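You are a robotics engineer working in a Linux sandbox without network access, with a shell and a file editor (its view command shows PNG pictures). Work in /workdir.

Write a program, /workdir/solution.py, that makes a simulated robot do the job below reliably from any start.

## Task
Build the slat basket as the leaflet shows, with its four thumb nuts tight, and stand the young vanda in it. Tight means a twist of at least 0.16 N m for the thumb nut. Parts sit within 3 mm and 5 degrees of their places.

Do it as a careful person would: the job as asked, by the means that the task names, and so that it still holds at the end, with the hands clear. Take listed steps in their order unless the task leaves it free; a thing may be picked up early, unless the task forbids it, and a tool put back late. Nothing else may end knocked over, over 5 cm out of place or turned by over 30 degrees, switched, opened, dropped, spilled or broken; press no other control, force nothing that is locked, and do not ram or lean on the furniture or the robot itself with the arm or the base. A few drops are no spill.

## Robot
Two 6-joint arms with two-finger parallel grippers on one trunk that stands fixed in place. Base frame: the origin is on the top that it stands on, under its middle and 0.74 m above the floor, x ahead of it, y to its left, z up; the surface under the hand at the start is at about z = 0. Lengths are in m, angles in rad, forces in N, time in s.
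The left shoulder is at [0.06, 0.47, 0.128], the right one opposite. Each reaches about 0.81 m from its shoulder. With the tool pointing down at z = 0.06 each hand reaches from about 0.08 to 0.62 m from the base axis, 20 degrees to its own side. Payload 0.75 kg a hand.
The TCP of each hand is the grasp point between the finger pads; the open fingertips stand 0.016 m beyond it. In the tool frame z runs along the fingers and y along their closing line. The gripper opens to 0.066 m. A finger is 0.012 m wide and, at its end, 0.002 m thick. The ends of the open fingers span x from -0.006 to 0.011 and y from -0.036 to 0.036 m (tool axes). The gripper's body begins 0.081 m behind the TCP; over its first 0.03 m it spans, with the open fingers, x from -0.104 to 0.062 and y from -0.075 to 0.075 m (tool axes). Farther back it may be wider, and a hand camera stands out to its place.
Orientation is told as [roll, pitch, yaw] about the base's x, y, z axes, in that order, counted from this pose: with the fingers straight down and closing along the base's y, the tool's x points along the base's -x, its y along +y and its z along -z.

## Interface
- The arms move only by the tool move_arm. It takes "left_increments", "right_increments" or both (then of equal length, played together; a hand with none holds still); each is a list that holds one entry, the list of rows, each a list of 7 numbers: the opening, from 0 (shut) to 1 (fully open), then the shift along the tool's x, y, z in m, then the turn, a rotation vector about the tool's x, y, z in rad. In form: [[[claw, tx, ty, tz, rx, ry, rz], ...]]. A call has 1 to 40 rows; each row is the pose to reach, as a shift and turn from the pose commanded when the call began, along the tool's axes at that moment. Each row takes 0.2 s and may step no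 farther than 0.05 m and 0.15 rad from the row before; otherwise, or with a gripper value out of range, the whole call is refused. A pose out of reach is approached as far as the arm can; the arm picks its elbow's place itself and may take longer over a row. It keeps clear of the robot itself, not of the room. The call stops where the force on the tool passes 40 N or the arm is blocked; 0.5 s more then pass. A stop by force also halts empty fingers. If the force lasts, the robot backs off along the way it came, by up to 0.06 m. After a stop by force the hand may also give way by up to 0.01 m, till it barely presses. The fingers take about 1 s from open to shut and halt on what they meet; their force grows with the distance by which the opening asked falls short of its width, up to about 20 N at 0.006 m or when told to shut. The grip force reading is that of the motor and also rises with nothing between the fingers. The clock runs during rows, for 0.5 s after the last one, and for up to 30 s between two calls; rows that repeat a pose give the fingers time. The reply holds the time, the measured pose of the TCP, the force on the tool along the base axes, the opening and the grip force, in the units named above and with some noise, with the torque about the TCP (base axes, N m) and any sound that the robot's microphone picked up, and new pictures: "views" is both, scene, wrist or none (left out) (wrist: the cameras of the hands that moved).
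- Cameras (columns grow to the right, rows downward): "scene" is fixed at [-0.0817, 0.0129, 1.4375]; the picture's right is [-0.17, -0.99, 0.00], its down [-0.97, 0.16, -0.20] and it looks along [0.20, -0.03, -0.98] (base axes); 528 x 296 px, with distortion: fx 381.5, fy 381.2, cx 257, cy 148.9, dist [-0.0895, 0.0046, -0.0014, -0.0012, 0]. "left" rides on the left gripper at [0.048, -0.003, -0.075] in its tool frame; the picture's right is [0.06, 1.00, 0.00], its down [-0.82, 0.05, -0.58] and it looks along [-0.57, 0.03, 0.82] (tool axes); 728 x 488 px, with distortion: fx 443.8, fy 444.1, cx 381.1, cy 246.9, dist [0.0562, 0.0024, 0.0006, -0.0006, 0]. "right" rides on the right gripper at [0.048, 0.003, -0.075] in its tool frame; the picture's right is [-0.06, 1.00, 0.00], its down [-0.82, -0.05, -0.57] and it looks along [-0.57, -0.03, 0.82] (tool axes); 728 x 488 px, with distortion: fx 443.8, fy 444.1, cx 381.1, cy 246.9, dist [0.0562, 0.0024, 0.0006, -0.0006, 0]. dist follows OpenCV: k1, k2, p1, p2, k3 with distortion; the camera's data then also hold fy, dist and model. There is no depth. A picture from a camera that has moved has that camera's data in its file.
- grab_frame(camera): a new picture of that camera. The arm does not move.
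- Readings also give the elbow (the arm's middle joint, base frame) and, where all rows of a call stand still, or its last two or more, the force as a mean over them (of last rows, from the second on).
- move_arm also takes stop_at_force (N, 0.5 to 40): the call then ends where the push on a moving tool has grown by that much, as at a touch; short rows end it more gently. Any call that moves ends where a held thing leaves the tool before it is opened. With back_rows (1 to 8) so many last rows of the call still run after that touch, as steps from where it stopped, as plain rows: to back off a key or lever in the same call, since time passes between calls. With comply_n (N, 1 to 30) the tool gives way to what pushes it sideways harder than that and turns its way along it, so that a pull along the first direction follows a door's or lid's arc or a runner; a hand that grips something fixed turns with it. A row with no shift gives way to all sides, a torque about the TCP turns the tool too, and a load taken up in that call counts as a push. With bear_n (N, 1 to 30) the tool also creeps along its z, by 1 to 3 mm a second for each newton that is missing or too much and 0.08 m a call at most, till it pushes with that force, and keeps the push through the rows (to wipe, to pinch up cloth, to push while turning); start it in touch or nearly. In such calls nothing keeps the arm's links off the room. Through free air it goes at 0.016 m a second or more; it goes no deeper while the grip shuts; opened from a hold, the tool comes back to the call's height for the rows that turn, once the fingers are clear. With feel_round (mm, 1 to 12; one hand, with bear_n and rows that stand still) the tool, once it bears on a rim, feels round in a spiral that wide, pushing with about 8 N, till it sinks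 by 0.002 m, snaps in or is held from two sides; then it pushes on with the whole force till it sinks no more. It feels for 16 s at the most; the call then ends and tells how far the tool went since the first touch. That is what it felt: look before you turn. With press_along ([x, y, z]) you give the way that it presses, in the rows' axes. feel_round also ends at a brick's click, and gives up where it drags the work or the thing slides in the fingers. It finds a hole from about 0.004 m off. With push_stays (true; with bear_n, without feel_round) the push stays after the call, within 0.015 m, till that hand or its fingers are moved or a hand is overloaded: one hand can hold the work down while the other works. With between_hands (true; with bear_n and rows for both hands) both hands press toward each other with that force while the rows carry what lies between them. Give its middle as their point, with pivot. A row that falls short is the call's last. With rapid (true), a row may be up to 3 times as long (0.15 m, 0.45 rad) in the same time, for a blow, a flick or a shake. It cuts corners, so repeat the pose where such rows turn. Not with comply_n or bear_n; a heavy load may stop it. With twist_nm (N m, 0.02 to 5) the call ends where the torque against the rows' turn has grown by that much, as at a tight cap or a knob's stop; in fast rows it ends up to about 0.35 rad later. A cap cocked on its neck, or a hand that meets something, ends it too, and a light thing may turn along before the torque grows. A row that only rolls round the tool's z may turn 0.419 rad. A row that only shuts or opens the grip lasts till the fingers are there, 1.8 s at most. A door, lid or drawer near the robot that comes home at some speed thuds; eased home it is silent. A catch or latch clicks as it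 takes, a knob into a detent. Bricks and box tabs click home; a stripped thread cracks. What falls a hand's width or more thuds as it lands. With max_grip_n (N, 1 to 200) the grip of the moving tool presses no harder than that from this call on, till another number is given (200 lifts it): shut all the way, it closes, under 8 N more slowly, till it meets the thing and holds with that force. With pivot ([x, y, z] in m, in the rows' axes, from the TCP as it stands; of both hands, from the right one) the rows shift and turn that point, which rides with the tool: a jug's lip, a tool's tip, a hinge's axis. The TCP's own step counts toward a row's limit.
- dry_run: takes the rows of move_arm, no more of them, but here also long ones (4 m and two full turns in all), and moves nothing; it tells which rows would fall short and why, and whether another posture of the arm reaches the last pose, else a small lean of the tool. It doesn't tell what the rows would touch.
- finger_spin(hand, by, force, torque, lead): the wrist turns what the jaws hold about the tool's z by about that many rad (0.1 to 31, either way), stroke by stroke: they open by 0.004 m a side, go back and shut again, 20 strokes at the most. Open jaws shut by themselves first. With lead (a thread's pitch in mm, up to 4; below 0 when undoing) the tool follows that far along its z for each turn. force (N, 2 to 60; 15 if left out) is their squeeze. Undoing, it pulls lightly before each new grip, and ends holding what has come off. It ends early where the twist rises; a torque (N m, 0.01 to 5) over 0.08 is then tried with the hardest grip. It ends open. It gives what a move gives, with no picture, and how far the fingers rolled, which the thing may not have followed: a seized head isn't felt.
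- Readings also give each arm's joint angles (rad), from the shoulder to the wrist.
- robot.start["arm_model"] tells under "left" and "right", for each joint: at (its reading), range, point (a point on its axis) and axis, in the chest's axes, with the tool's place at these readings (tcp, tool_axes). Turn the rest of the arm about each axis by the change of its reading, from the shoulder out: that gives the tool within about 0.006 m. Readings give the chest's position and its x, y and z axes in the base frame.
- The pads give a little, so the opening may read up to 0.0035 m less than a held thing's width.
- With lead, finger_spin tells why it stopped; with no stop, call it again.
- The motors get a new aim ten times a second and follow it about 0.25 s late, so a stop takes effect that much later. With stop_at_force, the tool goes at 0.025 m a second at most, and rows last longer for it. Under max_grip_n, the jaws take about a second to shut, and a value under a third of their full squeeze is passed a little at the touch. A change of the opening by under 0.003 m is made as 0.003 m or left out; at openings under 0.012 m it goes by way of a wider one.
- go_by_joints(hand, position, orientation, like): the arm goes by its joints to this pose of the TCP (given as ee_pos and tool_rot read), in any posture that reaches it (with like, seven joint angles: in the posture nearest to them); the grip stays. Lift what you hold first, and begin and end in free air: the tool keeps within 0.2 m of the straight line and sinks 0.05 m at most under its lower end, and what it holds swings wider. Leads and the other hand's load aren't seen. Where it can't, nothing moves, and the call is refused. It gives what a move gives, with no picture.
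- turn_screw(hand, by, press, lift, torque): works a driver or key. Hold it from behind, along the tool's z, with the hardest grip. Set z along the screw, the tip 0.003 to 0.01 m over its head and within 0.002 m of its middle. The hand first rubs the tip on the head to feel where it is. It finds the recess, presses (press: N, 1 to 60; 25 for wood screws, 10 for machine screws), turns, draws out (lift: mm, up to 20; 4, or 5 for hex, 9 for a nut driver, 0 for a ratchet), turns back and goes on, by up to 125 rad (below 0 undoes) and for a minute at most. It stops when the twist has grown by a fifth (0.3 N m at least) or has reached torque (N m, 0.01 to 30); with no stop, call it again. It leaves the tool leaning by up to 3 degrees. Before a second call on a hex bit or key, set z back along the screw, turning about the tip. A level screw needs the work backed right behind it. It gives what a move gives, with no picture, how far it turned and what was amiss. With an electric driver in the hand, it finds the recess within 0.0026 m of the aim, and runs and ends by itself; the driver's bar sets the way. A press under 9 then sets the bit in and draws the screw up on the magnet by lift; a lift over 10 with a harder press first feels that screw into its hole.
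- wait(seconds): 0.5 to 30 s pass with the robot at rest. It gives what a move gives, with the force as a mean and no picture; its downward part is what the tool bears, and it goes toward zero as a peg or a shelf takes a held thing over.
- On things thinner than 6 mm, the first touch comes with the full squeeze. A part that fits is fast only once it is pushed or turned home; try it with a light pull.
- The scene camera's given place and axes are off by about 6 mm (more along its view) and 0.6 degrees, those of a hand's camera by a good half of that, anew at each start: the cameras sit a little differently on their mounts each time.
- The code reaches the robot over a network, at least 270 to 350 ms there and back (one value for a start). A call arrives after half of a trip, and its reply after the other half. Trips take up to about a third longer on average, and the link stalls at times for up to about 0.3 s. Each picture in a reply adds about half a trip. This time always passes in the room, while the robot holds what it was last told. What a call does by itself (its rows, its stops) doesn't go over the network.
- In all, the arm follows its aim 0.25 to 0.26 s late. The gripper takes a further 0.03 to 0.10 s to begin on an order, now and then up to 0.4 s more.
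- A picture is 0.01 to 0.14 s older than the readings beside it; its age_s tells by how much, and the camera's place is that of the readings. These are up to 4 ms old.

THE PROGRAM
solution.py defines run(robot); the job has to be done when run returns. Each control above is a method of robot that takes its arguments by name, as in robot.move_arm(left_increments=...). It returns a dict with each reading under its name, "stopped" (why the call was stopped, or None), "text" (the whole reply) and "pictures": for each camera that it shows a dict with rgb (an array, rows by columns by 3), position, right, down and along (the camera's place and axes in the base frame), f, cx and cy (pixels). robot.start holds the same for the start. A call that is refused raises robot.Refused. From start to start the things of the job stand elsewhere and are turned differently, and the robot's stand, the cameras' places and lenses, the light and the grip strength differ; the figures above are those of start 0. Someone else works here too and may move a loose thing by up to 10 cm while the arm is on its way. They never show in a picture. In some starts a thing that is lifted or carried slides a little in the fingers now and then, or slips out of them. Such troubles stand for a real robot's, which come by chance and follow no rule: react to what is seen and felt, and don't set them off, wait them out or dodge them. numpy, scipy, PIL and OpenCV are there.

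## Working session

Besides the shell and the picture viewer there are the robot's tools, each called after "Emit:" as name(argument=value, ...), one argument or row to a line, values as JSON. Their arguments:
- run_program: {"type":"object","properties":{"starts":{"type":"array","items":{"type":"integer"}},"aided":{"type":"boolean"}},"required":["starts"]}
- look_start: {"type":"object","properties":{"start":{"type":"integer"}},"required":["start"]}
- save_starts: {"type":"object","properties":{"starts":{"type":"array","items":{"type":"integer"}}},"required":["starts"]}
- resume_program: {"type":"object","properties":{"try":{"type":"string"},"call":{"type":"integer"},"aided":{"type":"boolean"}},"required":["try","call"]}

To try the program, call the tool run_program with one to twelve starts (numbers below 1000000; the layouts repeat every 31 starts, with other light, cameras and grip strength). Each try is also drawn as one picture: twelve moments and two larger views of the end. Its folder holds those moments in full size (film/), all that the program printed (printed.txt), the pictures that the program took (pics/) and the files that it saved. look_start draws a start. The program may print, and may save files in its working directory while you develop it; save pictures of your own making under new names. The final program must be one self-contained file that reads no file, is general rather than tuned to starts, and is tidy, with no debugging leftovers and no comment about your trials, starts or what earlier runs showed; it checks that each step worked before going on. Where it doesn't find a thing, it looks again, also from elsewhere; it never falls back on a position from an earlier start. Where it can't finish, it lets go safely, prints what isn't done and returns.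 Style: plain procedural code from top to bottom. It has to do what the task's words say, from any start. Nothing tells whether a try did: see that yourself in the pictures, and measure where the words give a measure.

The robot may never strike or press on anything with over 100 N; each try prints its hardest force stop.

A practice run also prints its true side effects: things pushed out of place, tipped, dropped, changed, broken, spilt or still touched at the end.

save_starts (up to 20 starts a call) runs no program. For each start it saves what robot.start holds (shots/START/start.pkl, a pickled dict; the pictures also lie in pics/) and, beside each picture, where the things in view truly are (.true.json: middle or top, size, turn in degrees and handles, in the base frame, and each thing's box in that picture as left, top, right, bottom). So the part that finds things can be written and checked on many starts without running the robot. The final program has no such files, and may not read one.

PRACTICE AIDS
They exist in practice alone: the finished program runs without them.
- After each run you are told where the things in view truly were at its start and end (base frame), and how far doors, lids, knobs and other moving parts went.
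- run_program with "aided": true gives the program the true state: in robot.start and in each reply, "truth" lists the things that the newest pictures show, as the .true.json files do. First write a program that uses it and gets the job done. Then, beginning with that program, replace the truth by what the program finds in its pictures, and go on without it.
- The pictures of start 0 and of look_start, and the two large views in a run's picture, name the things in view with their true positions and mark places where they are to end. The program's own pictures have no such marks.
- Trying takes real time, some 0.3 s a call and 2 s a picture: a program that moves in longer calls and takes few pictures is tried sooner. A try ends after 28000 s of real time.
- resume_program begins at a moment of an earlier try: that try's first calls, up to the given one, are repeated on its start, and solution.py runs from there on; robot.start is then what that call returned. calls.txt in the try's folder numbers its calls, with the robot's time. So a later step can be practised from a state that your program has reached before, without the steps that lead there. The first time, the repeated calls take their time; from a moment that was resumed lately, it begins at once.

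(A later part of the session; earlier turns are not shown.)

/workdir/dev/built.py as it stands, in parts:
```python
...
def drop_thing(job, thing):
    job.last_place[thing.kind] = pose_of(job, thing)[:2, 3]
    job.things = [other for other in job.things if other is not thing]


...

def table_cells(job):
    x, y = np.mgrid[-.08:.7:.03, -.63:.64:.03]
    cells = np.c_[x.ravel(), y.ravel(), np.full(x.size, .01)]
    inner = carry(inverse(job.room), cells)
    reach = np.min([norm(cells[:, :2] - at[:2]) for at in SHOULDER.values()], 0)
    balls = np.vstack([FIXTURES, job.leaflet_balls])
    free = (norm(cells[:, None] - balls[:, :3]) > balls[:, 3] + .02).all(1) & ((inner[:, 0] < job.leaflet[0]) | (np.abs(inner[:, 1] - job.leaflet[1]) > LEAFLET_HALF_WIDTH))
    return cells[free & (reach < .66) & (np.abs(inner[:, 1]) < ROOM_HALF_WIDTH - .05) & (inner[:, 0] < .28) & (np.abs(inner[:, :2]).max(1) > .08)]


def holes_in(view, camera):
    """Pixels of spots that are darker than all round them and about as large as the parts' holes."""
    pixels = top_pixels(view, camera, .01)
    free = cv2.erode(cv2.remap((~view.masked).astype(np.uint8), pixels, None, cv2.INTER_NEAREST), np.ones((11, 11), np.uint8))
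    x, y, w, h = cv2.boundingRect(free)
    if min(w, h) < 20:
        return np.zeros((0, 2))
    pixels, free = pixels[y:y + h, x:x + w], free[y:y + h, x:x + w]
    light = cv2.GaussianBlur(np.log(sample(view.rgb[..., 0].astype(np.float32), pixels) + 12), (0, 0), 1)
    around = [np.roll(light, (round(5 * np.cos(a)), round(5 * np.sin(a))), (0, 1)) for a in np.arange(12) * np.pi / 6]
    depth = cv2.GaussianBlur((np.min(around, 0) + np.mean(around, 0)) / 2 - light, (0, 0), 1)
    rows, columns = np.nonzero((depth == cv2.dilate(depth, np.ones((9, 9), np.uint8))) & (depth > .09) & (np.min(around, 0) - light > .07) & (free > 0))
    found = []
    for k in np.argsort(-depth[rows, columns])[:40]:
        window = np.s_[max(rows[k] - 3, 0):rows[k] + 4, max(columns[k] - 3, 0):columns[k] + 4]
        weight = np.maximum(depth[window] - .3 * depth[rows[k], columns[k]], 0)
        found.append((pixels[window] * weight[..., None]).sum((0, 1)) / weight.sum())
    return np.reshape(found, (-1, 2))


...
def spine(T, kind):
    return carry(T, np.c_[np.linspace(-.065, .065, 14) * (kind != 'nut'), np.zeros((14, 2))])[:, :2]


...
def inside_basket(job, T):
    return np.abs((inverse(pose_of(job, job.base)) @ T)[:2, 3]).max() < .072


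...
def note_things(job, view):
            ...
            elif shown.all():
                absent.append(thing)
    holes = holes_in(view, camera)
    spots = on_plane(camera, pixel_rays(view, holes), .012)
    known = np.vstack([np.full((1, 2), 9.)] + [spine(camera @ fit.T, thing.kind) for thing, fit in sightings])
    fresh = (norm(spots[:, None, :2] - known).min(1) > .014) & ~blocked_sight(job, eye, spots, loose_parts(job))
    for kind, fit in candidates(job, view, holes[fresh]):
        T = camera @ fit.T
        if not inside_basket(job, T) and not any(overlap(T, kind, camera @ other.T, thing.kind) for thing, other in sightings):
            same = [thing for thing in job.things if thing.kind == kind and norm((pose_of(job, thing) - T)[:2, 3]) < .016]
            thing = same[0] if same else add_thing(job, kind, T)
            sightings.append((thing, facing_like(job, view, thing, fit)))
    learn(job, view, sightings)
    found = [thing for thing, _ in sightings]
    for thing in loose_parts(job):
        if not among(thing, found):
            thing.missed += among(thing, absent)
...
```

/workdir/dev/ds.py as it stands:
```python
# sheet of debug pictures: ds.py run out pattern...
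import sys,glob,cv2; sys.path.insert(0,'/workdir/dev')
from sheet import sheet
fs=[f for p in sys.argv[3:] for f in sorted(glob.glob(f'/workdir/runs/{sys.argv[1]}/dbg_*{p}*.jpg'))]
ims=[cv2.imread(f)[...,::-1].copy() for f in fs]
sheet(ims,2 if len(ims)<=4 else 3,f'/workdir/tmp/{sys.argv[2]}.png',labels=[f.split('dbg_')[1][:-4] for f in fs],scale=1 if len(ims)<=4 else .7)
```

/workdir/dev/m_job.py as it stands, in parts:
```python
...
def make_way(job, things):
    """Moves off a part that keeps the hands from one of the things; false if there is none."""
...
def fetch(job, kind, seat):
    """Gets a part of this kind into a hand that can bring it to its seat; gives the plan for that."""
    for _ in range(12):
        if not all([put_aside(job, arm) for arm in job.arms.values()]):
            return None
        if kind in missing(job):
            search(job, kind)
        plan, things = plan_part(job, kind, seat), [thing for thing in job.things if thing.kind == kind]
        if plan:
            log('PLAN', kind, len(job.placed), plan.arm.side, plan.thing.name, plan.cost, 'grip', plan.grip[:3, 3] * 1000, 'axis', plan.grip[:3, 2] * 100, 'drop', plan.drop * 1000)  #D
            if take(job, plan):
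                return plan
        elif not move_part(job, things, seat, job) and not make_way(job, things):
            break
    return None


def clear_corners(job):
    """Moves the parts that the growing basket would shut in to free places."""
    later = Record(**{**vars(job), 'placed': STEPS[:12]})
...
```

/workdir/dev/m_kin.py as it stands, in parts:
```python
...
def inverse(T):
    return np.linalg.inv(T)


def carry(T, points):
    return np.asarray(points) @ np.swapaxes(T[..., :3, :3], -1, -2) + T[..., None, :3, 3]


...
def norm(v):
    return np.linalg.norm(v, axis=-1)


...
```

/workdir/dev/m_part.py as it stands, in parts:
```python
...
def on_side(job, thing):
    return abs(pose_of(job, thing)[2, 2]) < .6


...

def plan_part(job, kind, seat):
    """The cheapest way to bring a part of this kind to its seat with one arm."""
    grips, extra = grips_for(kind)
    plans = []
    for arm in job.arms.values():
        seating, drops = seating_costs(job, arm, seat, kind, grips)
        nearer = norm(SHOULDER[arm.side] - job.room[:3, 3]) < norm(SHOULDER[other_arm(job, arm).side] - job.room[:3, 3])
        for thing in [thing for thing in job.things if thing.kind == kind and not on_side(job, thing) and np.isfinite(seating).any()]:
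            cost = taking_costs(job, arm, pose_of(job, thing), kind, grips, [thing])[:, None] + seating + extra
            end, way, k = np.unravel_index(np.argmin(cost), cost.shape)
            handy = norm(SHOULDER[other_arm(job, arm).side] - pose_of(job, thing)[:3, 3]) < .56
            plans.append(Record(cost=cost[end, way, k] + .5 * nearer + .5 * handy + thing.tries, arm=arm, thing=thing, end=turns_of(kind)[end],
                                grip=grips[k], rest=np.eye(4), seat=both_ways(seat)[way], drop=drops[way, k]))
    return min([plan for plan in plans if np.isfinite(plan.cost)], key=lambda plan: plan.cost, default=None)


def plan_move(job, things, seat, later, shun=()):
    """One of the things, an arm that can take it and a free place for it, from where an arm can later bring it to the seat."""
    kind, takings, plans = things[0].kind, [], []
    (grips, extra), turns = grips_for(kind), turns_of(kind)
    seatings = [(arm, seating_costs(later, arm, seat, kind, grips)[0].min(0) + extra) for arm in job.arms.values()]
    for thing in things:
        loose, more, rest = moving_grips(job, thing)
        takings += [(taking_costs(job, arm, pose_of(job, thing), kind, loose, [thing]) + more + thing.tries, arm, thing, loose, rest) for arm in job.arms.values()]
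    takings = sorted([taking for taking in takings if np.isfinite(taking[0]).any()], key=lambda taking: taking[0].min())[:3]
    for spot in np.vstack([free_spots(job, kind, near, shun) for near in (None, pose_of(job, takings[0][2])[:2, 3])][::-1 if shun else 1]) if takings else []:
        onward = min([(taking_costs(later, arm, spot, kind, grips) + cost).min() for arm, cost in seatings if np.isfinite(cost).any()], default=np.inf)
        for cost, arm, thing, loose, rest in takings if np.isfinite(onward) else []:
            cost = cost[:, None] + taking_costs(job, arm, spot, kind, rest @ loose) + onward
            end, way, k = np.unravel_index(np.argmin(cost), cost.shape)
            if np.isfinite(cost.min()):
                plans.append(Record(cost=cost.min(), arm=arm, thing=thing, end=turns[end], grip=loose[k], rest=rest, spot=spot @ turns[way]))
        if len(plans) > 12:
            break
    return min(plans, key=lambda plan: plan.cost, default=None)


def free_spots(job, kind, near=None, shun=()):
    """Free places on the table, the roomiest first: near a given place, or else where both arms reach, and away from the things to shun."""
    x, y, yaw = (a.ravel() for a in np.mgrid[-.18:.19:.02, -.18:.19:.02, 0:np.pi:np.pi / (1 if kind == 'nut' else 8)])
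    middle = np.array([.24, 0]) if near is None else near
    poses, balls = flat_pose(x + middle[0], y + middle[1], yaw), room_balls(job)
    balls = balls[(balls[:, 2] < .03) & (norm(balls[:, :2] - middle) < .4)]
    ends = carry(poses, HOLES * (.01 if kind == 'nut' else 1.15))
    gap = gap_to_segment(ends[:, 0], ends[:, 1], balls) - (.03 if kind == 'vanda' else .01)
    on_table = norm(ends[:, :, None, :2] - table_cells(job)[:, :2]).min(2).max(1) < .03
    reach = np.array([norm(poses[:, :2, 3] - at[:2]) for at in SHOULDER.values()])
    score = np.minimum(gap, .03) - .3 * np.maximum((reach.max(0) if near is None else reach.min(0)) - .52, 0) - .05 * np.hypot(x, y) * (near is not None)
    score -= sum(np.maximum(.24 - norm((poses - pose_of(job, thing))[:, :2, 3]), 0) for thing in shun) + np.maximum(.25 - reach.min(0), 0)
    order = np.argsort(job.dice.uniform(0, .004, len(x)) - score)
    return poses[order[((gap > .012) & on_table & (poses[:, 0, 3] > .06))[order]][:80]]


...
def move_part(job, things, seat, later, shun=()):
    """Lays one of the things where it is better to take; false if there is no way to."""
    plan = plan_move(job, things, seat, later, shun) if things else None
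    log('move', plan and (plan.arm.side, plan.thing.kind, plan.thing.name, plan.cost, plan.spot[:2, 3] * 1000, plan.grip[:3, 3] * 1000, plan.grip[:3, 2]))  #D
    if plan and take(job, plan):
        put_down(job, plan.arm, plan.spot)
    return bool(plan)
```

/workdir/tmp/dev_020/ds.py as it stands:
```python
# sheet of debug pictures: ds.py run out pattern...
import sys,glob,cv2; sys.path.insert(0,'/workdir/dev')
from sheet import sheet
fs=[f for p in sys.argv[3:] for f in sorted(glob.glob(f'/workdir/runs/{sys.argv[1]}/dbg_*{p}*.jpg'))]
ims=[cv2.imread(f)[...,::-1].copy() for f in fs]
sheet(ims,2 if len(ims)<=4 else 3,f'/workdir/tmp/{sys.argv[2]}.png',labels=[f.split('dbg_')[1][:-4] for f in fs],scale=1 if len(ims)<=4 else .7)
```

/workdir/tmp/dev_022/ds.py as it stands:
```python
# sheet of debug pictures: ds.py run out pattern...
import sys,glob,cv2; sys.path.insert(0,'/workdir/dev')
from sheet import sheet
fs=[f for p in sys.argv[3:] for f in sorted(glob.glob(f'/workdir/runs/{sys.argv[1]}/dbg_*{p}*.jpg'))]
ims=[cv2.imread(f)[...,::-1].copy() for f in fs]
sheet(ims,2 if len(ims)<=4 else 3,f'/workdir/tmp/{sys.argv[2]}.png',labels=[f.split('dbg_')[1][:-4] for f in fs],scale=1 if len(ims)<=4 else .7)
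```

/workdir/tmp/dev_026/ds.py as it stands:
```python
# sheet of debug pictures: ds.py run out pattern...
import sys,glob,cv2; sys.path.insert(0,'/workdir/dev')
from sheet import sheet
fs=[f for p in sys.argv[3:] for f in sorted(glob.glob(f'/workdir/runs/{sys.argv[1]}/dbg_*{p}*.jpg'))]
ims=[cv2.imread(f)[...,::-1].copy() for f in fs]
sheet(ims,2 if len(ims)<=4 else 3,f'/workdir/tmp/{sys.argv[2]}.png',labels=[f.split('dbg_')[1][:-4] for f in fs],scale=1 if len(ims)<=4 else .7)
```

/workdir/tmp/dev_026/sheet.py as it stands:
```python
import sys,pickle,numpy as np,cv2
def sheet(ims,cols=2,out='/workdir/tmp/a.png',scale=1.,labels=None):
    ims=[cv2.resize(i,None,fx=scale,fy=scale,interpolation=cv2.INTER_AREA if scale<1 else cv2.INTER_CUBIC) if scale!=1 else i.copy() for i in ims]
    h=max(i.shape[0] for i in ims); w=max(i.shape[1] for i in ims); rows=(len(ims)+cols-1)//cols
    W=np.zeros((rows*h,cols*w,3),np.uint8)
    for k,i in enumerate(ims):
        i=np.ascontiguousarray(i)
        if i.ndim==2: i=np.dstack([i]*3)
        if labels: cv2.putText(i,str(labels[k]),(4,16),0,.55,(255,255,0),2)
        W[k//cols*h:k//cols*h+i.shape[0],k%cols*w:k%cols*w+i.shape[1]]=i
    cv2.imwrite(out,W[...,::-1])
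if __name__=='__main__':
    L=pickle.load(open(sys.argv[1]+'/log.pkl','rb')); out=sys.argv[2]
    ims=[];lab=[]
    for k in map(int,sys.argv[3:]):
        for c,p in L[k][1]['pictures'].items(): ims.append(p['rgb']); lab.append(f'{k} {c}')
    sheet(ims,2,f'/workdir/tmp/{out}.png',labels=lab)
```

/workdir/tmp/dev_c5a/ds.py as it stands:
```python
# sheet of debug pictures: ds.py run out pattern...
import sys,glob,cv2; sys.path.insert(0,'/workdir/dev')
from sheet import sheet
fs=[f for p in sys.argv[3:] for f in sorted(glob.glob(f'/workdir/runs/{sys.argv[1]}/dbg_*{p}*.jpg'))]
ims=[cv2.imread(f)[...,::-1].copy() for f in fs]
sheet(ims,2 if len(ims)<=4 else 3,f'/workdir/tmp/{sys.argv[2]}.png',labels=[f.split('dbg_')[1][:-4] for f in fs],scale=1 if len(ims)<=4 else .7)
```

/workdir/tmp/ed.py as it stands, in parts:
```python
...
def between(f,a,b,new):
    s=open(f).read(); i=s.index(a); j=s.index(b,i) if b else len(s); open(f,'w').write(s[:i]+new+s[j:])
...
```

```bash
cd /workdir; cat > tmp/e3.py <<'E'
import sys; sys.path.insert(0,'tmp'); from ed import *
sub(P,"if thing.kind == kind and not on_side(job, thing) and np.isfinite(seating).any()]","if thing.kind == kind and thing.tries < 3 and not on_side(job, thing) and np.isfinite(seating).any()]")
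sub(P,"+ .5 * handy + thing.tries,","+ .5 * handy + doubt_of(thing),")
sub(P,"+ more + thing.tries, arm","+ more + doubt_of(thing), arm")
sub(P,"def plan_part(","""def doubt_of(thing):
    return 2 * thing.tries + 1.5 * (thing.seen < 2)


def plan_part(""")
sub(J,"""    for _ in range(12):
        if not all""","""    dead_ends = 0
    for _ in range(12):
        if not all""")
sub(J,"""        elif not move_part(job, things, seat, job) and not make_way(job, things):
            break
""","""        elif not move_part(job, things, seat, job) and not make_way(job, things):
            dead_ends += 1
            if dead_ends > 2:
                break
            for thing in things:
                drop_thing(job, thing)
""")
sub(F,"if not inside_basket(job, T) and not any(overlap","if on_table(job, spine(T, kind), .0).all() and not inside_basket(job, T) and not any(overlap")
between(F,"def table_cells(job):","def holes_in",'''def on_table(job, points, margin):
    """Which points lie that far from the robot's feet and not behind the leaflet's edge."""
    points = np.c_[points[:, :2], np.full(len(points), .01)]
    inner, balls = carry(inverse(job.room), points), np.vstack([FIXTURES, job.leaflet_balls])
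    before = (inner[:, 0] < job.leaflet[0] + .02 - margin) | (np.abs(inner[:, 1] - job.leaflet[1]) > LEAFLET_HALF_WIDTH - .02 + margin)
    return (norm(points[:, None] - balls[:, :3]) > balls[:, 3] - .01 + 1.5 * margin).all(1) & before


def table_cells(job):
    x, y = np.mgrid[-.08:.7:.03, -.63:.64:.03]
    cells = np.c_[x.ravel(), y.ravel(), np.full(x.size, .01)]
    inner = carry(inverse(job.room), cells)
    reach = np.min([norm(cells[:, :2] - at[:2]) for at in SHOULDER.values()], 0)
    return cells[on_table(job, cells, .02) & (reach < .66) & (np.abs(inner[:, 1]) < ROOM_HALF_WIDTH - .05) & (inner[:, 0] < .28) & (np.abs(inner[:, :2]).max(1) > .08)]


''')
sub(F,"on_table(job, spine(T, kind), .0)","on_table(job, spine(T, kind), 0.)")
sub(P,"    on_table = norm(ends","    flat = norm(ends")
sub(P,"& on_table & (poses","& flat & (poses")
E
python3 tmp/e3.py; for s in 32 33 34 35 39 40 41 42; do echo == $s; grep "VANDA\|gauge vanda\|PLAN vanda\|take .* vanda\|move (" runs/026_start$s/dbg.txt | tail -n +2 | cut -c1-150; done; ls runs/026_start32
```

```text
== 32
616 1629s gauge vanda 3 2.11 [ 490.3 -386.6    0. ] -158.06 [  0.   0. 100.]
616 1629s PLAN vanda 18 right 20 3.76 grip [  1.5   0.  136.6] axis [-68.2   0.  -73.2] drop 0.00
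618 1639s take right vanda 20 True [-0.  0.  0.]
636 1702s gauge vanda 3 1.89 [352.6  25.6  28. ] 174.97 [  0.   0. 100.]
636 1702s VANDA [-4.   3.2] -2.57
638 1715s take right vanda 22 True [ 0.  0. -0.]
653 1763s gauge vanda 3 1.69 [348.6  27.9  28. ] 178.10 [  0.   0. 100.]
653 1763s VANDA [1. 1.] 0.91
== 33
30 139s move ('right', 6, np.float64(2.042982719782934), array([120.,  20.]))
568 1572s move ('left', 22, np.float64(0.0), array([120.,  20.]))
646 1807s gauge vanda 3 2.12 [ 532.7 -382.4    0. ] 95.40 [  0.   0. 100.]
646 1807s PLAN vanda 18 right 24 1.40 grip [  1.8   0.  137.1] axis [-43.5   0.  -90. ] drop 0.00
647 1811s take right vanda 24 True [0. 0. 0.]
663 1862s gauge vanda 3 1.67 [317.5  -8.7  28. ] 10.21 [  0.   0. 100.]
663 1862s VANDA [-2.1 -2.3] -0.43
664 1869s take right vanda 27 True [0. 0. 0.]
677 1904s gauge vanda 3 1.28 [314.  -11.4  28. ] 10.66 [  0.   0. 100.]
684 1942s gauge vanda 3 2.22 [315.6 -10.9  28. ] 11.47 [  0.   0. 100.]
684 1942s PLAN vanda 18 right 29 2.23 grip [  1.8   0.  137.1] axis [-43.5   0.  -90. ] drop 0.00
686 1955s take right vanda 29 True [0. 0. 0.]
701 1994s gauge vanda 3 1.85 [315.8  -8.9  28. ] 10.13 [  0.   0. 100.]
701 1994s VANDA [-0.1 -1.9] -0.69
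== 34
32 140s move ('right', 5, np.float64(4.324217965453863), array([100., -20.]))
194 527s move ('right', 6, np.float64(0.0), array([220., -20.]))
287 744s move ('right', 1, np.float64(1.4718338164593168), array([140.,   0.]))
296 772s move ('right', 25, np.float64(0.5618985726637489), array([180., -20.]))
360 916s move ('right', 3, np.float64(0.9583256930112839), array([160., -40.]))
596 1557s move ('left', 26, np.float64(1.727320774593099), array([140.,   0.]))
680 1785s gauge vanda 3 2.04 [ 571.5 -297.1    0. ] 73.25 [  0.   0. 100.]
680 1785s move ('right', 18, np.float64(0.8999999999999997), array([160., -20.]))
681 1789s take right vanda 18 True [0. 0. 0.]
696 1830s gauge vanda 3 2.56 [156.7 -11.5   0. ] 129.62 [  0.   0. 100.]
696 1830s PLAN vanda 18 left 30 1.31 grip [  2.    0.  138.3] axis [ 14.9   0.  -98.9] drop 0.00
699 1844s take left vanda 30 True [0. 0. 0.]
715 1884s gauge vanda 3 2.09 [359.4 110.   28. ] 170.94 [  0.   0. 100.]
715 1884s VANDA [0.3 1.2] -6.39
716 1893s take left vanda 31 True [-0.  0.  0.]
729 1926s gauge vanda 3 2.40 [359.7 103.3  28. ] -177.31 [  0.   0. 100.]
729 1926s VANDA [-0.9  5.3] 5.33
731 1936s take left vanda 32 True [0. 0. 0.]
745 1975s gauge vanda 3 1.86 [360.1 112.3  28. ] 177.31 [  0.   0. 100.]
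745 1975s VANDA [-0.9 -3.7] -0.06
746 1980s take left vanda 33 True [0. 0. 0.]
759 2013s gauge vanda 3 2.02 [361.5 106.   28. ] 177.21 [  0.   0. 100.]
759 2013s VANDA [-2.6  2.6] -0.18
761 2023s take left vanda 34 True [0. 0. 0.]
774 2055s gauge vanda 3 2.56 [360.3 108.5  28. ] 178.42 [  0.   0. 100.]
774 2055s VANDA [-1.3  0.1] 1.03
== 35
35 172s gauge vanda 3 0.85 [ 630.5 -368.    31.6] 14.40 [-56.2  81.6 -13.9]
44 214s gauge vanda 3 2.34 [ 517.7 -274.4    0. ] -53.54 [  0.   0. 100.]
160 500s move ('right', 7, np.float64(0.0), array([120.,  40.]))
238 676s move ('right', 6, np.float64(0.0), array([120., -40.]))
438 1222s move ('left', 17, np.float64(0.8754668602305524), array([120., -20.]))
511 1420s move ('left', 19, np.float64(0.6000000000000001), array([100.,  40.]))
600 1668s gauge vanda 3 2.70 [ 517.6 -274.4    0. ] -53.55 [  0.   0. 100.]
600 1668s move ('right', 21, np.float64(0.6744342847981037), array([160., -20.]))
601 1673s take right vanda 21 True [0. 0. 0.]
615 1712s gauge vanda 3 2.06 [159.3 -20.3   0. ] 135.61 [  0.   0. 100.]
615 1712s PLAN vanda 18 left 26 1.30 grip [  2.    0.  137.7] axis [-14.9   0.  -98.9] drop 0.00
618 1726s take left vanda 26 True [-0.  0. -0.]
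633 1769s gauge vanda 3 2.22 [306.6  81.   28. ] -1.43 [  0.   0. 100.]
633 1769s VANDA [ 1.3 -0.5] 2.76
634 1774s take left vanda 27 True [ 0.  0. -0.]
647 1809s gauge vanda 3 1.85 [308.9  80.2  28. ] -3.72 [  0.   0. 100.]
647 1809s VANDA [ 0.9 -0.4] 0.50
== 39
31 143s move ('right', 7, np.float64(1.172298349053584), array([140., -40.]))
549 1396s move ('left', 8, np.float64(3.6559872049652147), array([140., -20.]))
640 1656s gauge vanda 3 2.28 [ 582.2 -329.5    0. ] 84.39 [  0.   0. 100.]
640 1656s PLAN vanda 18 right 20 2.52 grip [  1.2   0.  139.6] axis [ 78.3   0.  -62.2] drop 0.00
641 1661s take right vanda 20 True [0. 0. 0.]
657 1709s gauge vanda 3 1.76 [356.4  26.   28. ] -8.03 [  0.   0. 100.]
657 1709s VANDA [ 2.1 -5. ] -3.85
659 1722s take right vanda 24 True [ 0.  0. -0.]
673 1763s gauge vanda 3 1.82 [352.9  29.4  28. ] -4.20 [  0.   0. 100.]
673 1763s VANDA [-1.7 -1.6] 0.03
675 1772s take right vanda 25 True [0. 0. 0.]
690 1816s gauge vanda 3 2.20 [354.9  35.8  28. ] -3.53 [  0.   0. 100.]
690 1816s VANDA [-0.2  4.9] 0.71
692 1826s take right vanda 26 True [ 0. -0. -0.]
707 1869s gauge vanda 3 1.89 [354.5  30.6  28. ] -4.52 [  0.   0. 100.]
707 1869s VANDA [-0.2 -0.3] -0.27
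== 40
38 175s gauge vanda 3 2.67 [ 517.9 -438.2    0. ] -136.03 [  0.   0. 100.]
228 619s move ('left', 15, np.float64(0.0), array([180.,  20.]))
557 1471s move ('left', 11, np.float64(0.8999999999999999), array([100., -20.]))
631 1702s gauge vanda 3 2.36 [ 517.3 -438.9    0. ] -137.96 [  0.   0. 100.]
631 1702s PLAN vanda 18 right 19 1.19 grip [  1.9   0.  137.4] axis [-29.6   0.  -95.5] drop 0.00
632 1710s take right vanda 19 True [-0.  0.  0.]
648 1762s gauge vanda 3 2.31 [333.9 -65.9  28. ] 162.70 [  0.   0. 100.]
648 1762s VANDA [-0.8 -1.3] -0.69
== 41
239 632s move ('right', 6, np.float64(3.107815038489399), array([100.,  40.]))
590 1594s gauge vanda 3 2.47 [ 487.1 -369.4    0. ] -35.82 [  0.   0. 100.]
590 1594s PLAN vanda 18 right 19 1.80 grip [  1.2   0.  139.6] axis [ 78.3   0.  -62.2] drop 0.00
591 1600s take right vanda 19 True [0. 0. 0.]
608 1652s gauge vanda 3 2.28 [350.7  28.8  28. ] 0.01 [  0.   0. 100.]
608 1652s VANDA [0.8 0. ] -0.67
== 42
263 688s move ('left', 7, np.float64(2.387307443469763), array([140., -40.]))
583 1508s move ('left', 18, np.float64(0.0), array([200., -20.]))
663 1739s gauge vanda 3 2.45 [ 437.7 -320.5    0. ] 0.18 [  0.   0. 100.]
663 1739s PLAN vanda 18 right 19 2.36 grip [  1.7   0.  136.9] axis [-56.5   0.  -82.5] drop 0.00
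664 1742s take right vanda 19 True [ 0.  0. -0.]
680 1790s gauge vanda 3 2.48 [341.9  -8.4  28. ] -9.65 [  0.   0. 100.]
680 1790s VANDA [1.8 0.6] -1.95
681 1794s take right vanda 22 True [ 0. -0.  0.]
694 1830s gauge vanda 3 2.40 [344.5  -8.4  28. ] -7.39 [  0.   0. 100.]
694 1830s VANDA [ 0.9 -0.3] 0.29
calls.txt
dbg.txt
dbg_0031_vanda0.jpg
dbg_0031_vanda1.jpg
dbg_0031_vanda2.jpg
dbg_0038_held.jpg
dbg_0039_basket.jpg
dbg_0039_held.jpg
dbg_0045_basket.jpg
dbg_0045_held.jpg
dbg_0049_basket.jpg
dbg_0049_verify.jpg
dbg_0056_held.jpg
dbg_0057_basket.jpg
dbg_0057_held.jpg
dbg_0068_basket.jpg
dbg_0068_held.jpg
dbg_0072_basket.jpg
dbg_0072_verify.jpg
dbg_0078_held.jpg
dbg_0079_basket.jpg
dbg_0079_held.jpg
dbg_0084_basket.jpg
dbg_0084_held.jpg
dbg_0086_basket.jpg
dbg_0086_held.jpg
dbg_0089_basket.jpg
dbg_0089_held.jpg
dbg_0093_basket.jpg
dbg_0093_verify.jpg
dbg_0100_held.jpg
dbg_0101_basket.jpg
dbg_0101_held.jpg
dbg_0105_basket.jpg
dbg_0105_held.jpg
dbg_0109_basket.jpg
dbg_0109_verify.jpg
dbg_0117_held.jpg
dbg_0118_basket.jpg
dbg_0118_held.jpg
dbg_0120_basket.jpg
dbg_0120_held.jpg
dbg_0124_basket.jpg
dbg_0124_verify.jpg
dbg_0132_held.jpg
dbg_0133_basket.jpg
dbg_0133_held.jpg
dbg_0146_basket.jpg
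dbg_0146_held.jpg
dbg_0150_basket.jpg
dbg_0150_verify.jpg
dbg_0157_held.jpg
dbg_0158_basket.jpg
dbg_0158_held.jpg
dbg_0162_basket.jpg
dbg_0162_held.jpg
dbg_0166_basket.jpg
dbg_0166_verify.jpg
dbg_0167_basket.jpg
dbg_0167_verify.jpg
dbg_0173_held.jpg
dbg_0174_basket.jpg
dbg_0174_held.jpg
dbg_0185_basket.jpg
dbg_0185_held.jpg
dbg_0189_basket.jpg
dbg_0189_verify.jpg
dbg_0195_held.jpg
dbg_0196_basket.jpg
dbg_0196_held.jpg
dbg_0208_basket.jpg
dbg_0208_held.jpg
dbg_0212_basket.jpg
dbg_0212_verify.jpg
dbg_0219_held.jpg
dbg_0220_basket.jpg
dbg_0220_held.jpg
dbg_0229_basket.jpg
dbg_0229_held.jpg
dbg_0233_basket.jpg
dbg_0233_verify.jpg
dbg_0239_held.jpg
dbg_0240_basket.jpg
dbg_0240_held.jpg
dbg_0252_basket.jpg
dbg_0252_held.jpg
dbg_0256_basket.jpg
dbg_0256_verify.jpg
dbg_0263_held.jpg
dbg_0264_basket.jpg
dbg_0264_held.jpg
dbg_0271_basket.jpg
dbg_0271_held.jpg
dbg_0275_basket.jpg
dbg_0275_verify.jpg
dbg_0276_basket.jpg
dbg_0285_basket.jpg
dbg_0293_held.jpg
dbg_0294_basket.jpg
dbg_0294_held.jpg
dbg_0299_basket.jpg
dbg_0299_held.jpg
dbg_0303_basket.jpg
dbg_0303_verify.jpg
dbg_0311_held.jpg
dbg_0312_basket.jpg
dbg_0312_held.jpg
dbg_0316_basket.jpg
dbg_0316_held.jpg
dbg_0320_basket.jpg
dbg_0320_verify.jpg
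dbg_0326_held.jpg
dbg_0327_basket.jpg
dbg_0327_held.jpg
dbg_0334_basket.jpg
dbg_0334_held.jpg
dbg_0389_basket.jpg
dbg_0389_verify.jpg
dbg_0396_held.jpg
dbg_0397_basket.jpg
dbg_0397_held.jpg
dbg_0403_basket.jpg
dbg_0403_held.jpg
dbg_0463_basket.jpg
dbg_0463_verify.jpg
dbg_0470_held.jpg
dbg_0471_basket.jpg
dbg_0471_held.jpg
dbg_0480_basket.jpg
dbg_0480_held.jpg
dbg_0482_basket.jpg
dbg_0482_held.jpg
dbg_0495_basket.jpg
dbg_0495_held.jpg
dbg_0546_basket.jpg
dbg_0546_verify.jpg
dbg_0553_held.jpg
dbg_0554_basket.jpg
dbg_0554_held.jpg
dbg_0561_basket.jpg
dbg_0561_held.jpg
dbg_0613_basket.jpg
dbg_0613_verify.jpg
dbg_0616_vanda0.jpg
dbg_0616_vanda1.jpg
dbg_0616_vanda2.jpg
dbg_0618_vandacheck.jpg
dbg_0633_basket.jpg
dbg_0634_basket.jpg
dbg_0636_basket.jpg
dbg_0636_vanda0.jpg
dbg_0636_vanda1.jpg
dbg_0636_vanda2.jpg
dbg_0638_vandacheck.jpg
dbg_0650_basket.jpg
dbg_0651_basket.jpg
dbg_0653_basket.jpg
dbg_0653_vanda0.jpg
dbg_0653_vanda1.jpg
dbg_0653_vanda2.jpg
film
film.png
job_0031_p0.pkl
job_0049_p1.pkl
job_0072_p2.pkl
job_0093_p3.pkl
job_0109_p4.pkl
job_0124_p5.pkl
job_0150_p6.pkl
job_0167_p7.pkl
job_0189_p8.pkl
job_0212_p9.pkl
job_0233_p10.pkl
job_0256_p11.pkl
job_0275_p12.pkl
job_0303_p13.pkl
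job_0320_p14.pkl
job_0389_p15.pkl
job_0463_p16.pkl
job_0546_p17.pkl
job_0613_p18.pkl
job_0653_p19.pkl
log.pkl
pics
printed.txt
solution.py
```

```bash
cd /workdir; tail -5 runs/026_start32/printed.txt | cut -c1-600; ls runs/026_start32/film; python3 dev/ds.py 026_start34 a 0715_vanda 0774_vanda; sed -n '/^696 1830s gauge/,$p' runs/026_start34/dbg.txt | cut -c1-200 | head -50
```

```text
00_0s.png
01_51s.png
02_96s.png
03_171s.png
04_285s.png
05_401s.png
06_616s.png
07_811s.png
08_1010s.png
09_1248s.png
10_1458s.png
11_1769s.png
696 1830s gauge vanda 3 2.56 [156.7 -11.5   0. ] 129.62 [  0.   0. 100.]
696 1830s PLAN vanda 18 left 30 1.31 grip [  2.    0.  138.3] axis [ 14.9   0.  -98.9] drop 0.00
699 1844s vanda check [(np.float64(19.013141632080078), np.int64(20)), (np.float64(42.7999632358551), np.int64(46))]
699 1844s take left vanda 30 True [0. 0. 0.]
702 1850s lowered [-0.6  0.4 -1.2]
703 1852s gripped 12.20
709 1866s STOPPED stopped in row 8 (left hand): the force on the tool passed its limit at 43 N (the readings are from after the stop); the commanded pose is now the measured one M [16. 22. -1.] lead [
713 1873s basket fit 568 0.73 [-0.1 -0.4 -0.   2.5 -1.3 -3.1]
714 1880s basket fit 980 0.71 [ 0.6 -0.2 -0.5  5.4  2.6 -2.8]
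715 1884s basket fit 935 0.76 [ 0.7 -0.   0.2  2.5 -4.9  0.5]
715 1884s gauge vanda 3 2.09 [359.4 110.   28. ] 170.94 [  0.   0. 100.]
715 1884s VANDA [0.3 1.2] -6.39
716 1893s vanda check [(np.float64(6.36857786308974), np.int64(12)), (np.float64(34.94725024700165), np.int64(39))]
716 1893s take left vanda 31 True [-0.  0.  0.]
719 1899s lowered [-0.8  0.2 -1.8]
720 1901s gripped 12.10
724 1908s lowered [-0.1  0.2  0.9]
727 1915s basket fit 896 0.73 [-0.1 -0.2  0.8  3.4  0.7  3.5]
728 1921s basket fit 874 0.74 [ 0.1 -0.1 -0.5  6.7  0.3  0.4]
729 1926s basket fit 939 0.76 [ 0.3 -0.3  0.4 -1.  -5.1 -1.2]
729 1926s gauge vanda 3 2.40 [359.7 103.3  28. ] -177.31 [  0.   0. 100.]
729 1926s VANDA [-0.9  5.3] 5.33
731 1936s vanda check [(np.float64(13.992833316326141), np.int64(14)), (np.float64(36.71891576051712), np.int64(40))]
731 1936s take left vanda 32 True [0. 0. 0.]
734 1942s lowered [ 0.3 -0.3 -2. ]
735 1944s gripped 11.70
739 1952s lowered [0.6 1.5 2.2]
742 1958s basket fit 887 0.74 [-0.1 -0.   0.1  4.3 -0.5  1.6]
743 1965s basket fit 837 0.71 [-0.5  0.  -0.6  4.6  2.6 -1.5]
745 1975s basket fit 885 0.75 [-0.   0.3 -0.6 -3.4 -2.2  2.2]
745 1975s gauge vanda 3 1.86 [360.1 112.3  28. ] 177.31 [  0.   0. 100.]
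745 1975s VANDA [-0.9 -3.7] -0.06
746 1980s vanda check [(np.float64(13.999720633029938), np.int64(14)), (np.float64(37.943044513463974), np.int64(40))]
746 1980s take left vanda 33 True [0. 0. 0.]
749 1986s lowered [ 0.3  0.3 -0.3]
750 1988s gripped 11.70
754 1996s lowered [ 0.6 -0.3  1. ]
757 2002s basket fit 1038 0.74 [ 0.4 -0.5 -0.   1.9 -2.2  0.4]
758 2008s basket fit 794 0.74 [ 0.5 -0.1 -0.   3.5 -0.7  2.8]
759 2013s basket fit 468 0.83 [  0.6   0.1   0.4   4.2 -10.5  -0.7]
759 2013s gauge vanda 3 2.02 [361.5 106.   28. ] 177.21 [  0.   0. 100.]
759 2013s VANDA [-2.6  2.6] -0.18
761 2023s vanda check [(np.float64(18.99407249689102), np.int64(19)), (np.float64(37.96684913337231), np.int64(42))]
761 2023s take left vanda 34 True [0. 0. 0.]
764 2030s lowered [ 1.   1.  -1.6]
765 2031s gripped 11.90
769 2039s lowered [0.9 0.5 0.9]
772 2045s basket fit 944 0.78 [-0.1  0.1  0.4  4.4 -1.8  1. ]
773 2051s basket fit 717 0.85 [-0.2  0.2 -0.9  8.6  2.1 -0.2]
774 2055s basket fit 803 0.74 [-0.1  0.1  0.2 -0.8 -0.   0.7]
```

View /workdir/tmp/a.png

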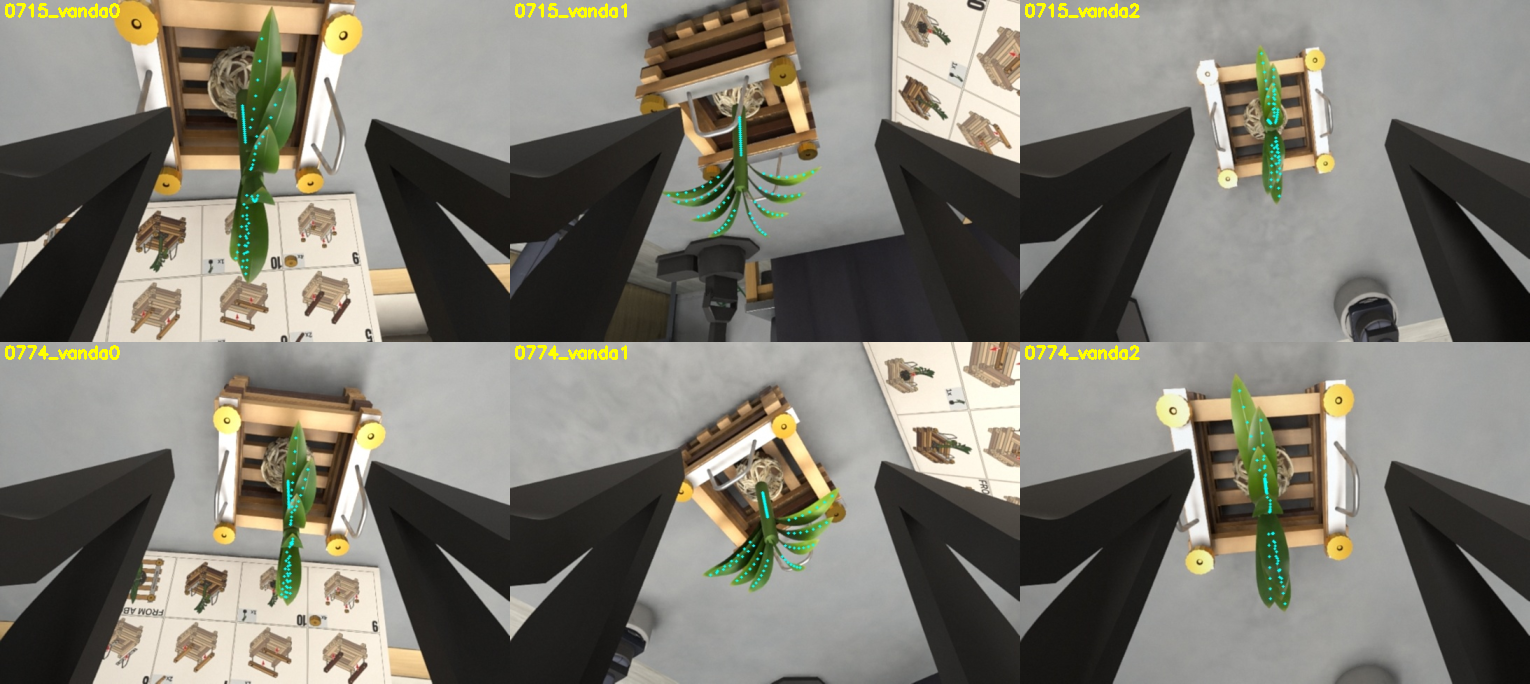

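```bash
cd /workdir; cat dev/m_edge.py; cat dev/exp.py dev/dbg.py
```

```text
from m_kin import *

# ---------------------------------------------------------------- shapes for edge fitting
# A shape is rows of edge samples (point, tangent, the two face normals, a rod's signed radius)
# and the boxes (middle, half size) that hide what lies behind them.


def edge_rows(points, tangents, first=(0, 0, 0), second=(0, 0, 0), radius=0.):
    return np.hstack([np.broadcast_to(np.asarray(a, float), (len(points), 3)) for a in (points, tangents, first, second)]
                     + [np.full((len(points), 1), radius)])


def line_rows(a, b, *rest, step=.0025, **more):
    a, b = np.array(a, float), np.array(b, float)
    count = max(2, int(norm(b - a) / step))
    return edge_rows(a + (np.arange(count)[:, None] + .5) / count * (b - a), (b - a) / norm(b - a), *rest, **more)


def box_shape(middle, half):
    rows, axes = [], np.eye(3)
    for a in range(3):
        b, c = (a + 1) % 3, (a + 2) % 3
        for i, j in ((1, 1), (1, -1), (-1, 1), (-1, -1)) * (half[a] > .002):
            corner, along = middle + i * half[b] * axes[b] + j * half[c] * axes[c], (half[a] - .001) * axes[a]
            rows.append(line_rows(corner - along, corner + along, i * axes[b], j * axes[c], step=.003 if half[a] > .02 else .002))
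    return np.vstack(rows), np.array([[*middle, *half]])


def rod_shape(a, b, radius):
    return np.vstack([line_rows(a, b, radius=r) for r in (radius, -radius)]), np.zeros((0, 6))


def ring_shape(middle, radius, count, face=1, wall=0):
    angle = np.arange(count) * 2 * np.pi / count
    out = np.c_[np.cos(angle), np.sin(angle), 0 * angle]
    return edge_rows(middle + radius * out, np.cross([0, 0, 1], out), (0, 0, face), wall * out), np.zeros((0, 6))


def joined(shapes):
    return tuple(np.vstack(part) for part in zip(*shapes))


def moved_shape(shape, T, step=1):
    """The shape moved by T, whose turn is a multiple of a right angle, with every step-th of its edge samples."""
    rows, boxes, R = shape[0][::step], shape[1], T[:3, :3]
    return (np.hstack([carry(T, rows[:, :3]), (rows[:, 3:12].reshape(-1, 3) @ R.T).reshape(-1, 9), rows[:, 12:]]),
            np.hstack([carry(T, boxes[:, :3]), np.abs(boxes[:, 3:] @ R.T)]))


# ---------------------------------------------------------------- pictures

def project(view, points):
    """Pixels of points given in the camera's frame."""
    xy = points[..., :2] / np.maximum(points[..., 2:], 1e-4)
    x, y = np.moveaxis(np.clip(xy, -3, 3), -1, 0)
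    k1, k2, p1, p2, k3 = view.dist
    r = x * x + y * y
    gain = 1 + r * (k1 + r * (k2 + r * k3))
    return np.stack([x * gain + 2 * p1 * x * y + p2 * (r + 2 * x * x), y * gain + p1 * (r + 2 * y * y) + 2 * p2 * x * y], -1) * view.focal + view.centre


def pixel_rays(view, pixels):
    xy = (np.asarray(pixels, float) - view.centre) / view.focal
    ray = np.concatenate([xy, np.ones(xy.shape[:-1] + (1,))], -1)
    for _ in range(5):
        ray[..., :2] += xy - (project(view, ray) - view.centre) / view.focal
    return ray


def on_plane(camera, rays, z):
    way = rays @ camera[:3, :3].T
    return camera[:3, 3] + way * ((z - camera[2, 3]) / np.minimum(way[..., 2:], -1e-3))


def sample(image, pixels):
    grid = np.ascontiguousarray(pixels, np.float32).reshape(-1, pixels.shape[-2], 2)
    out = cv2.remap(image, grid, None, cv2.INTER_LINEAR, borderMode=cv2.BORDER_REPLICATE)
    return out.reshape(pixels.shape[:-1] + image.shape[2:])


def in_sight(view, pixels, margin=4):
    height, width = view.masked.shape
    u, v = np.moveaxis(pixels, -1, 0)
    inside = (u > margin) & (u < width - 1 - margin) & (v > margin) & (v < height - 1 - margin)
    return inside & ~view.masked[np.clip(v, 0, height - 1).astype(int), np.clip(u, 0, width - 1).astype(int)]


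def behind_boxes(boxes, eye, points):
    way = eye - points
    way = np.where(np.abs(way) < 1e-9, 1e-9, way)[:, None]
    middle, half = boxes[:, :3] - points[:, None], np.abs(boxes[:, 3:] - .0003) / np.abs(way)
    enter, leave = (middle / way - half).max(-1), (middle / way + half).min(-1)
    return ((enter < leave) & (leave > 0) & (enter < 1)).any(1)


def visible_edges(view, shape, T, screens=()):
    """Points, pixels and picture normals of the edges in view; T and the screens' poses are in the camera's frame."""
    rows, boxes = shape
    eye = inverse(T)[:3, 3]
    sight = eye - rows[:, :3]
    aside = np.cross(rows[:, 3:6], sight)
    points = rows[:, :3] + rows[:, 12:] * aside / norm(aside)[:, None]
    facing = np.maximum((rows[:, 6:9] * sight).sum(1), (rows[:, 9:12] * sight).sum(1))
    seen = carry(T, points)
    pixels = project(view, seen)
    keep = ((facing > 0) | ~rows[:, 6:12].any(1)) & (seen[:, 2] > .02) & in_sight(view, pixels) & (norm(aside) > .2 * norm(sight))
    for other, pose in [(boxes, T), *screens]:
        back = inverse(pose)
        keep[keep] = ~behind_boxes(other, back[:3, 3], carry(back, seen[keep]))
    tangent = project(view, carry(T, points[keep] + 1e-4 * rows[keep, 3:6])) - pixels[keep]
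    return points[keep], pixels[keep], tangent[:, ::-1] * [-1, 1] / (norm(tangent)[:, None] + 1e-12)


def edge_peaks(view, pixels, normals, reach):
    """Offsets along the normals and weights of the four strongest edges near each pixel."""
    line = pixels[:, None] + np.arange(-reach - 2, reach + 3)[:, None] * normals[:, None]
    profile = sum(sample(view.lab, line + k * normals[:, None, ::-1] * [-1, 1]) for k in (-1.5, 0, 1.5)) / 3
    slope = norm(profile[:, 2:] - profile[:, :-2]) / 2
    a, b, c = slope[:, :-2], slope[:, 1:-1], slope[:, 2:]
    offset = np.arange(-reach, reach + 1) + np.clip(.5 * (a - c) / (a - 2 * b + c - 1e-9), -.5, .5)
    strength = np.where((b >= a) & (b > c) & in_sight(view, line[:, 2:-2], 2), b, 0)
    best = np.argsort(-strength, 1)[:, :4]
    return np.take_along_axis(offset, best, 1), np.clip((np.take_along_axis(strength, best, 1) - .9) / 5, 0, 1)


def edge_motion(view, T, points, normals):
    """Pixels that each edge moves along its normal for a twist of the body."""
    seen = carry(T, points)
    push = normals * view.focal / seen[:, 2:]
    push = np.c_[push, -(push * seen[:, :2]).sum(1) / seen[:, 2]] @ T[:3, :3]
    return np.c_[push, np.cross(points, push)]


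def fit_edges(view, shape, start, spread, screens=(), reach=10):
    """Fits a shape's pose in the camera's frame to the picture's edges, from start with the covariance spread."""
    T, stiffness = start, np.linalg.inv(spread)
    for width in ([reach] if reach > 12 else []) + [min(reach, 8), 4, 3]:
        points, pixels, normals = visible_edges(view, shape, T, screens)
        if len(points) < 12:
            return None
        offset, strength = edge_peaks(view, pixels, normals, width)
        target = (pixels * normals).sum(1)[:, None] + offset
        for blur in np.geomspace(max(.5 * width, 1.), max(.2 * width, .8), 5) if width > 3 else (.8, .7, .7):
            miss = target - (project(view, carry(T, points)) * normals).sum(1)[:, None]
            weight = strength * np.exp(-.5 * (miss / blur) ** 2)
            weight /= weight.sum(1, keepdims=True) + .12
            J = edge_motion(view, T, points, normals) / max(blur, 1.)
            information, pull = J.T @ (J * weight.sum(1)[:, None]), J.T @ (weight * miss).sum(1) / max(blur, 1.)
            step = np.linalg.solve(information + stiffness, pull - stiffness @ pose_twist(inverse(start) @ T))
            T = T @ twist_pose(step)
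    cover = np.linalg.inv(information + np.diag([1e3] * 3 + [10] * 3))
    matched = ((np.abs(miss) < 1.1) & (strength > .08)).any(1)
    return Record(T=T, count=len(points), support=matched.mean(), matched=matched, points=points,
                  offset=cover @ (pull - information @ step), cover=cover, spread=np.linalg.inv(information + stiffness))


def plain_view(picture):
    lab = cv2.cvtColor(picture['rgb'].astype(np.float32) / 255, cv2.COLOR_RGB2Lab)
    return Record(rgb=picture['rgb'], lab=cv2.GaussianBlur(lab * np.float32([1, 1.3, 1.3]), (0, 0), .7),
                  focal=np.array([picture['f'], picture.get('fy', picture['f'])]), centre=np.array([picture['cx'], picture['cy']]),
                  dist=picture.get('dist', [0] * 5), masked=np.zeros(lab.shape[:2], bool))


def given_camera(picture):
    T = shift(*picture['position'])
    T[:3, :3] = Rotation.from_matrix(np.array([picture['right'], picture['down'], picture['along']]).T).as_matrix()
    return T
from m_job import *
import dbg,m_job,m_nut,glob,os
from rec import Rec
def where(robot):
    """finds the checkpoint whose time matches"""
    for f in sorted(glob.glob(f'/workdir/runs/0*_start*/dbg.txt')):
        for l in open(f):
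            w=l.split()
            if len(w)>3 and w[2]=='CHECKPOINT' and abs(float(w[1][:-1])-robot.start['t'])<.6:
                j=pickle.load(open(glob.glob(os.path.dirname(f)+f'/job_{int(w[0]):04d}_*.pkl')[0],'rb'))
                if all(np.abs(a.q-solve_joints(s,read_pose(robot.start,s))).max()<.03 for s,a in j.arms.items()): return f.split('/')[-2],int(w[0])
import pickle
def resumed(robot):
    job=dbg.resume(robot,*where(robot)); take_readings(job,job.robot.start)
    return job
def finish(job):
    build(job)
    for arm in job.arms.values(): put_aside(job,arm); park(job,arm)
def run(robot):
    if robot.start['t']>1: finish(resumed(robot))
    else:
        robot=Rec(robot); dbg.S['robot']=robot; m_job.run(robot)
import pickle,time,os,numpy as np
np.set_printoptions(suppress=True,linewidth=220,precision=1)
S=dict(robot=None,f=None)
def fmt(a):
    return f'{a:.2f}' if isinstance(a,(float,np.floating)) else str(a)
def log(*a):
    r=S['robot']
    if r is None: print(*map(fmt,a)); return
    if S['f'] is None: S['f']=open('dbg.txt','w')
    print(r.n-1,f"{r.last['t']:.0f}s",*map(fmt,a),file=S['f'],flush=True)
def checkpoint(job,tag):
    r=S['robot']
    if r is None: return
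    rob=job.robot; job.robot=None; views={s:a.view for s,a in job.arms.items()}
    pickle.dump(job,open(f'job_{r.n-1:04d}_{tag}.pkl','wb')); job.robot=rob
    log('CHECKPOINT',tag,'cpu',round(time.process_time()),'real',round(time.time()-r.t0),*[x for a in job.arms.values() for x in (a.sag*1000,a.play*1000)])
def picture(name,im):
    import cv2; r=S['robot']
    cv2.imwrite(f'dbg_{r.n-1 if r else 0:04d}_{name}.jpg',im[...,::-1])
def resume(robot,run,call):
    """loads the checkpoint of that call"""
    import glob; from rec import Rec
    robot=Rec(robot); robot.n=call+1; S['robot']=robot
    job=pickle.load(open(glob.glob(f'/workdir/runs/{run}/job_{call:04d}_*.pkl')[0],'rb')); job.robot=robot
    for a in job.arms.values():
        if not hasattr(a,'barred'): a.barred=[]
    for k,v in dict(last_place={},stuck=False,vanda_tries=0,base_known=True).items():
        if not hasattr(job,k): setattr(job,k,v)
    for t in job.things:
        if not hasattr(t,'lie'): t.lie=np.eye(4); t.stray=False
    return job
```

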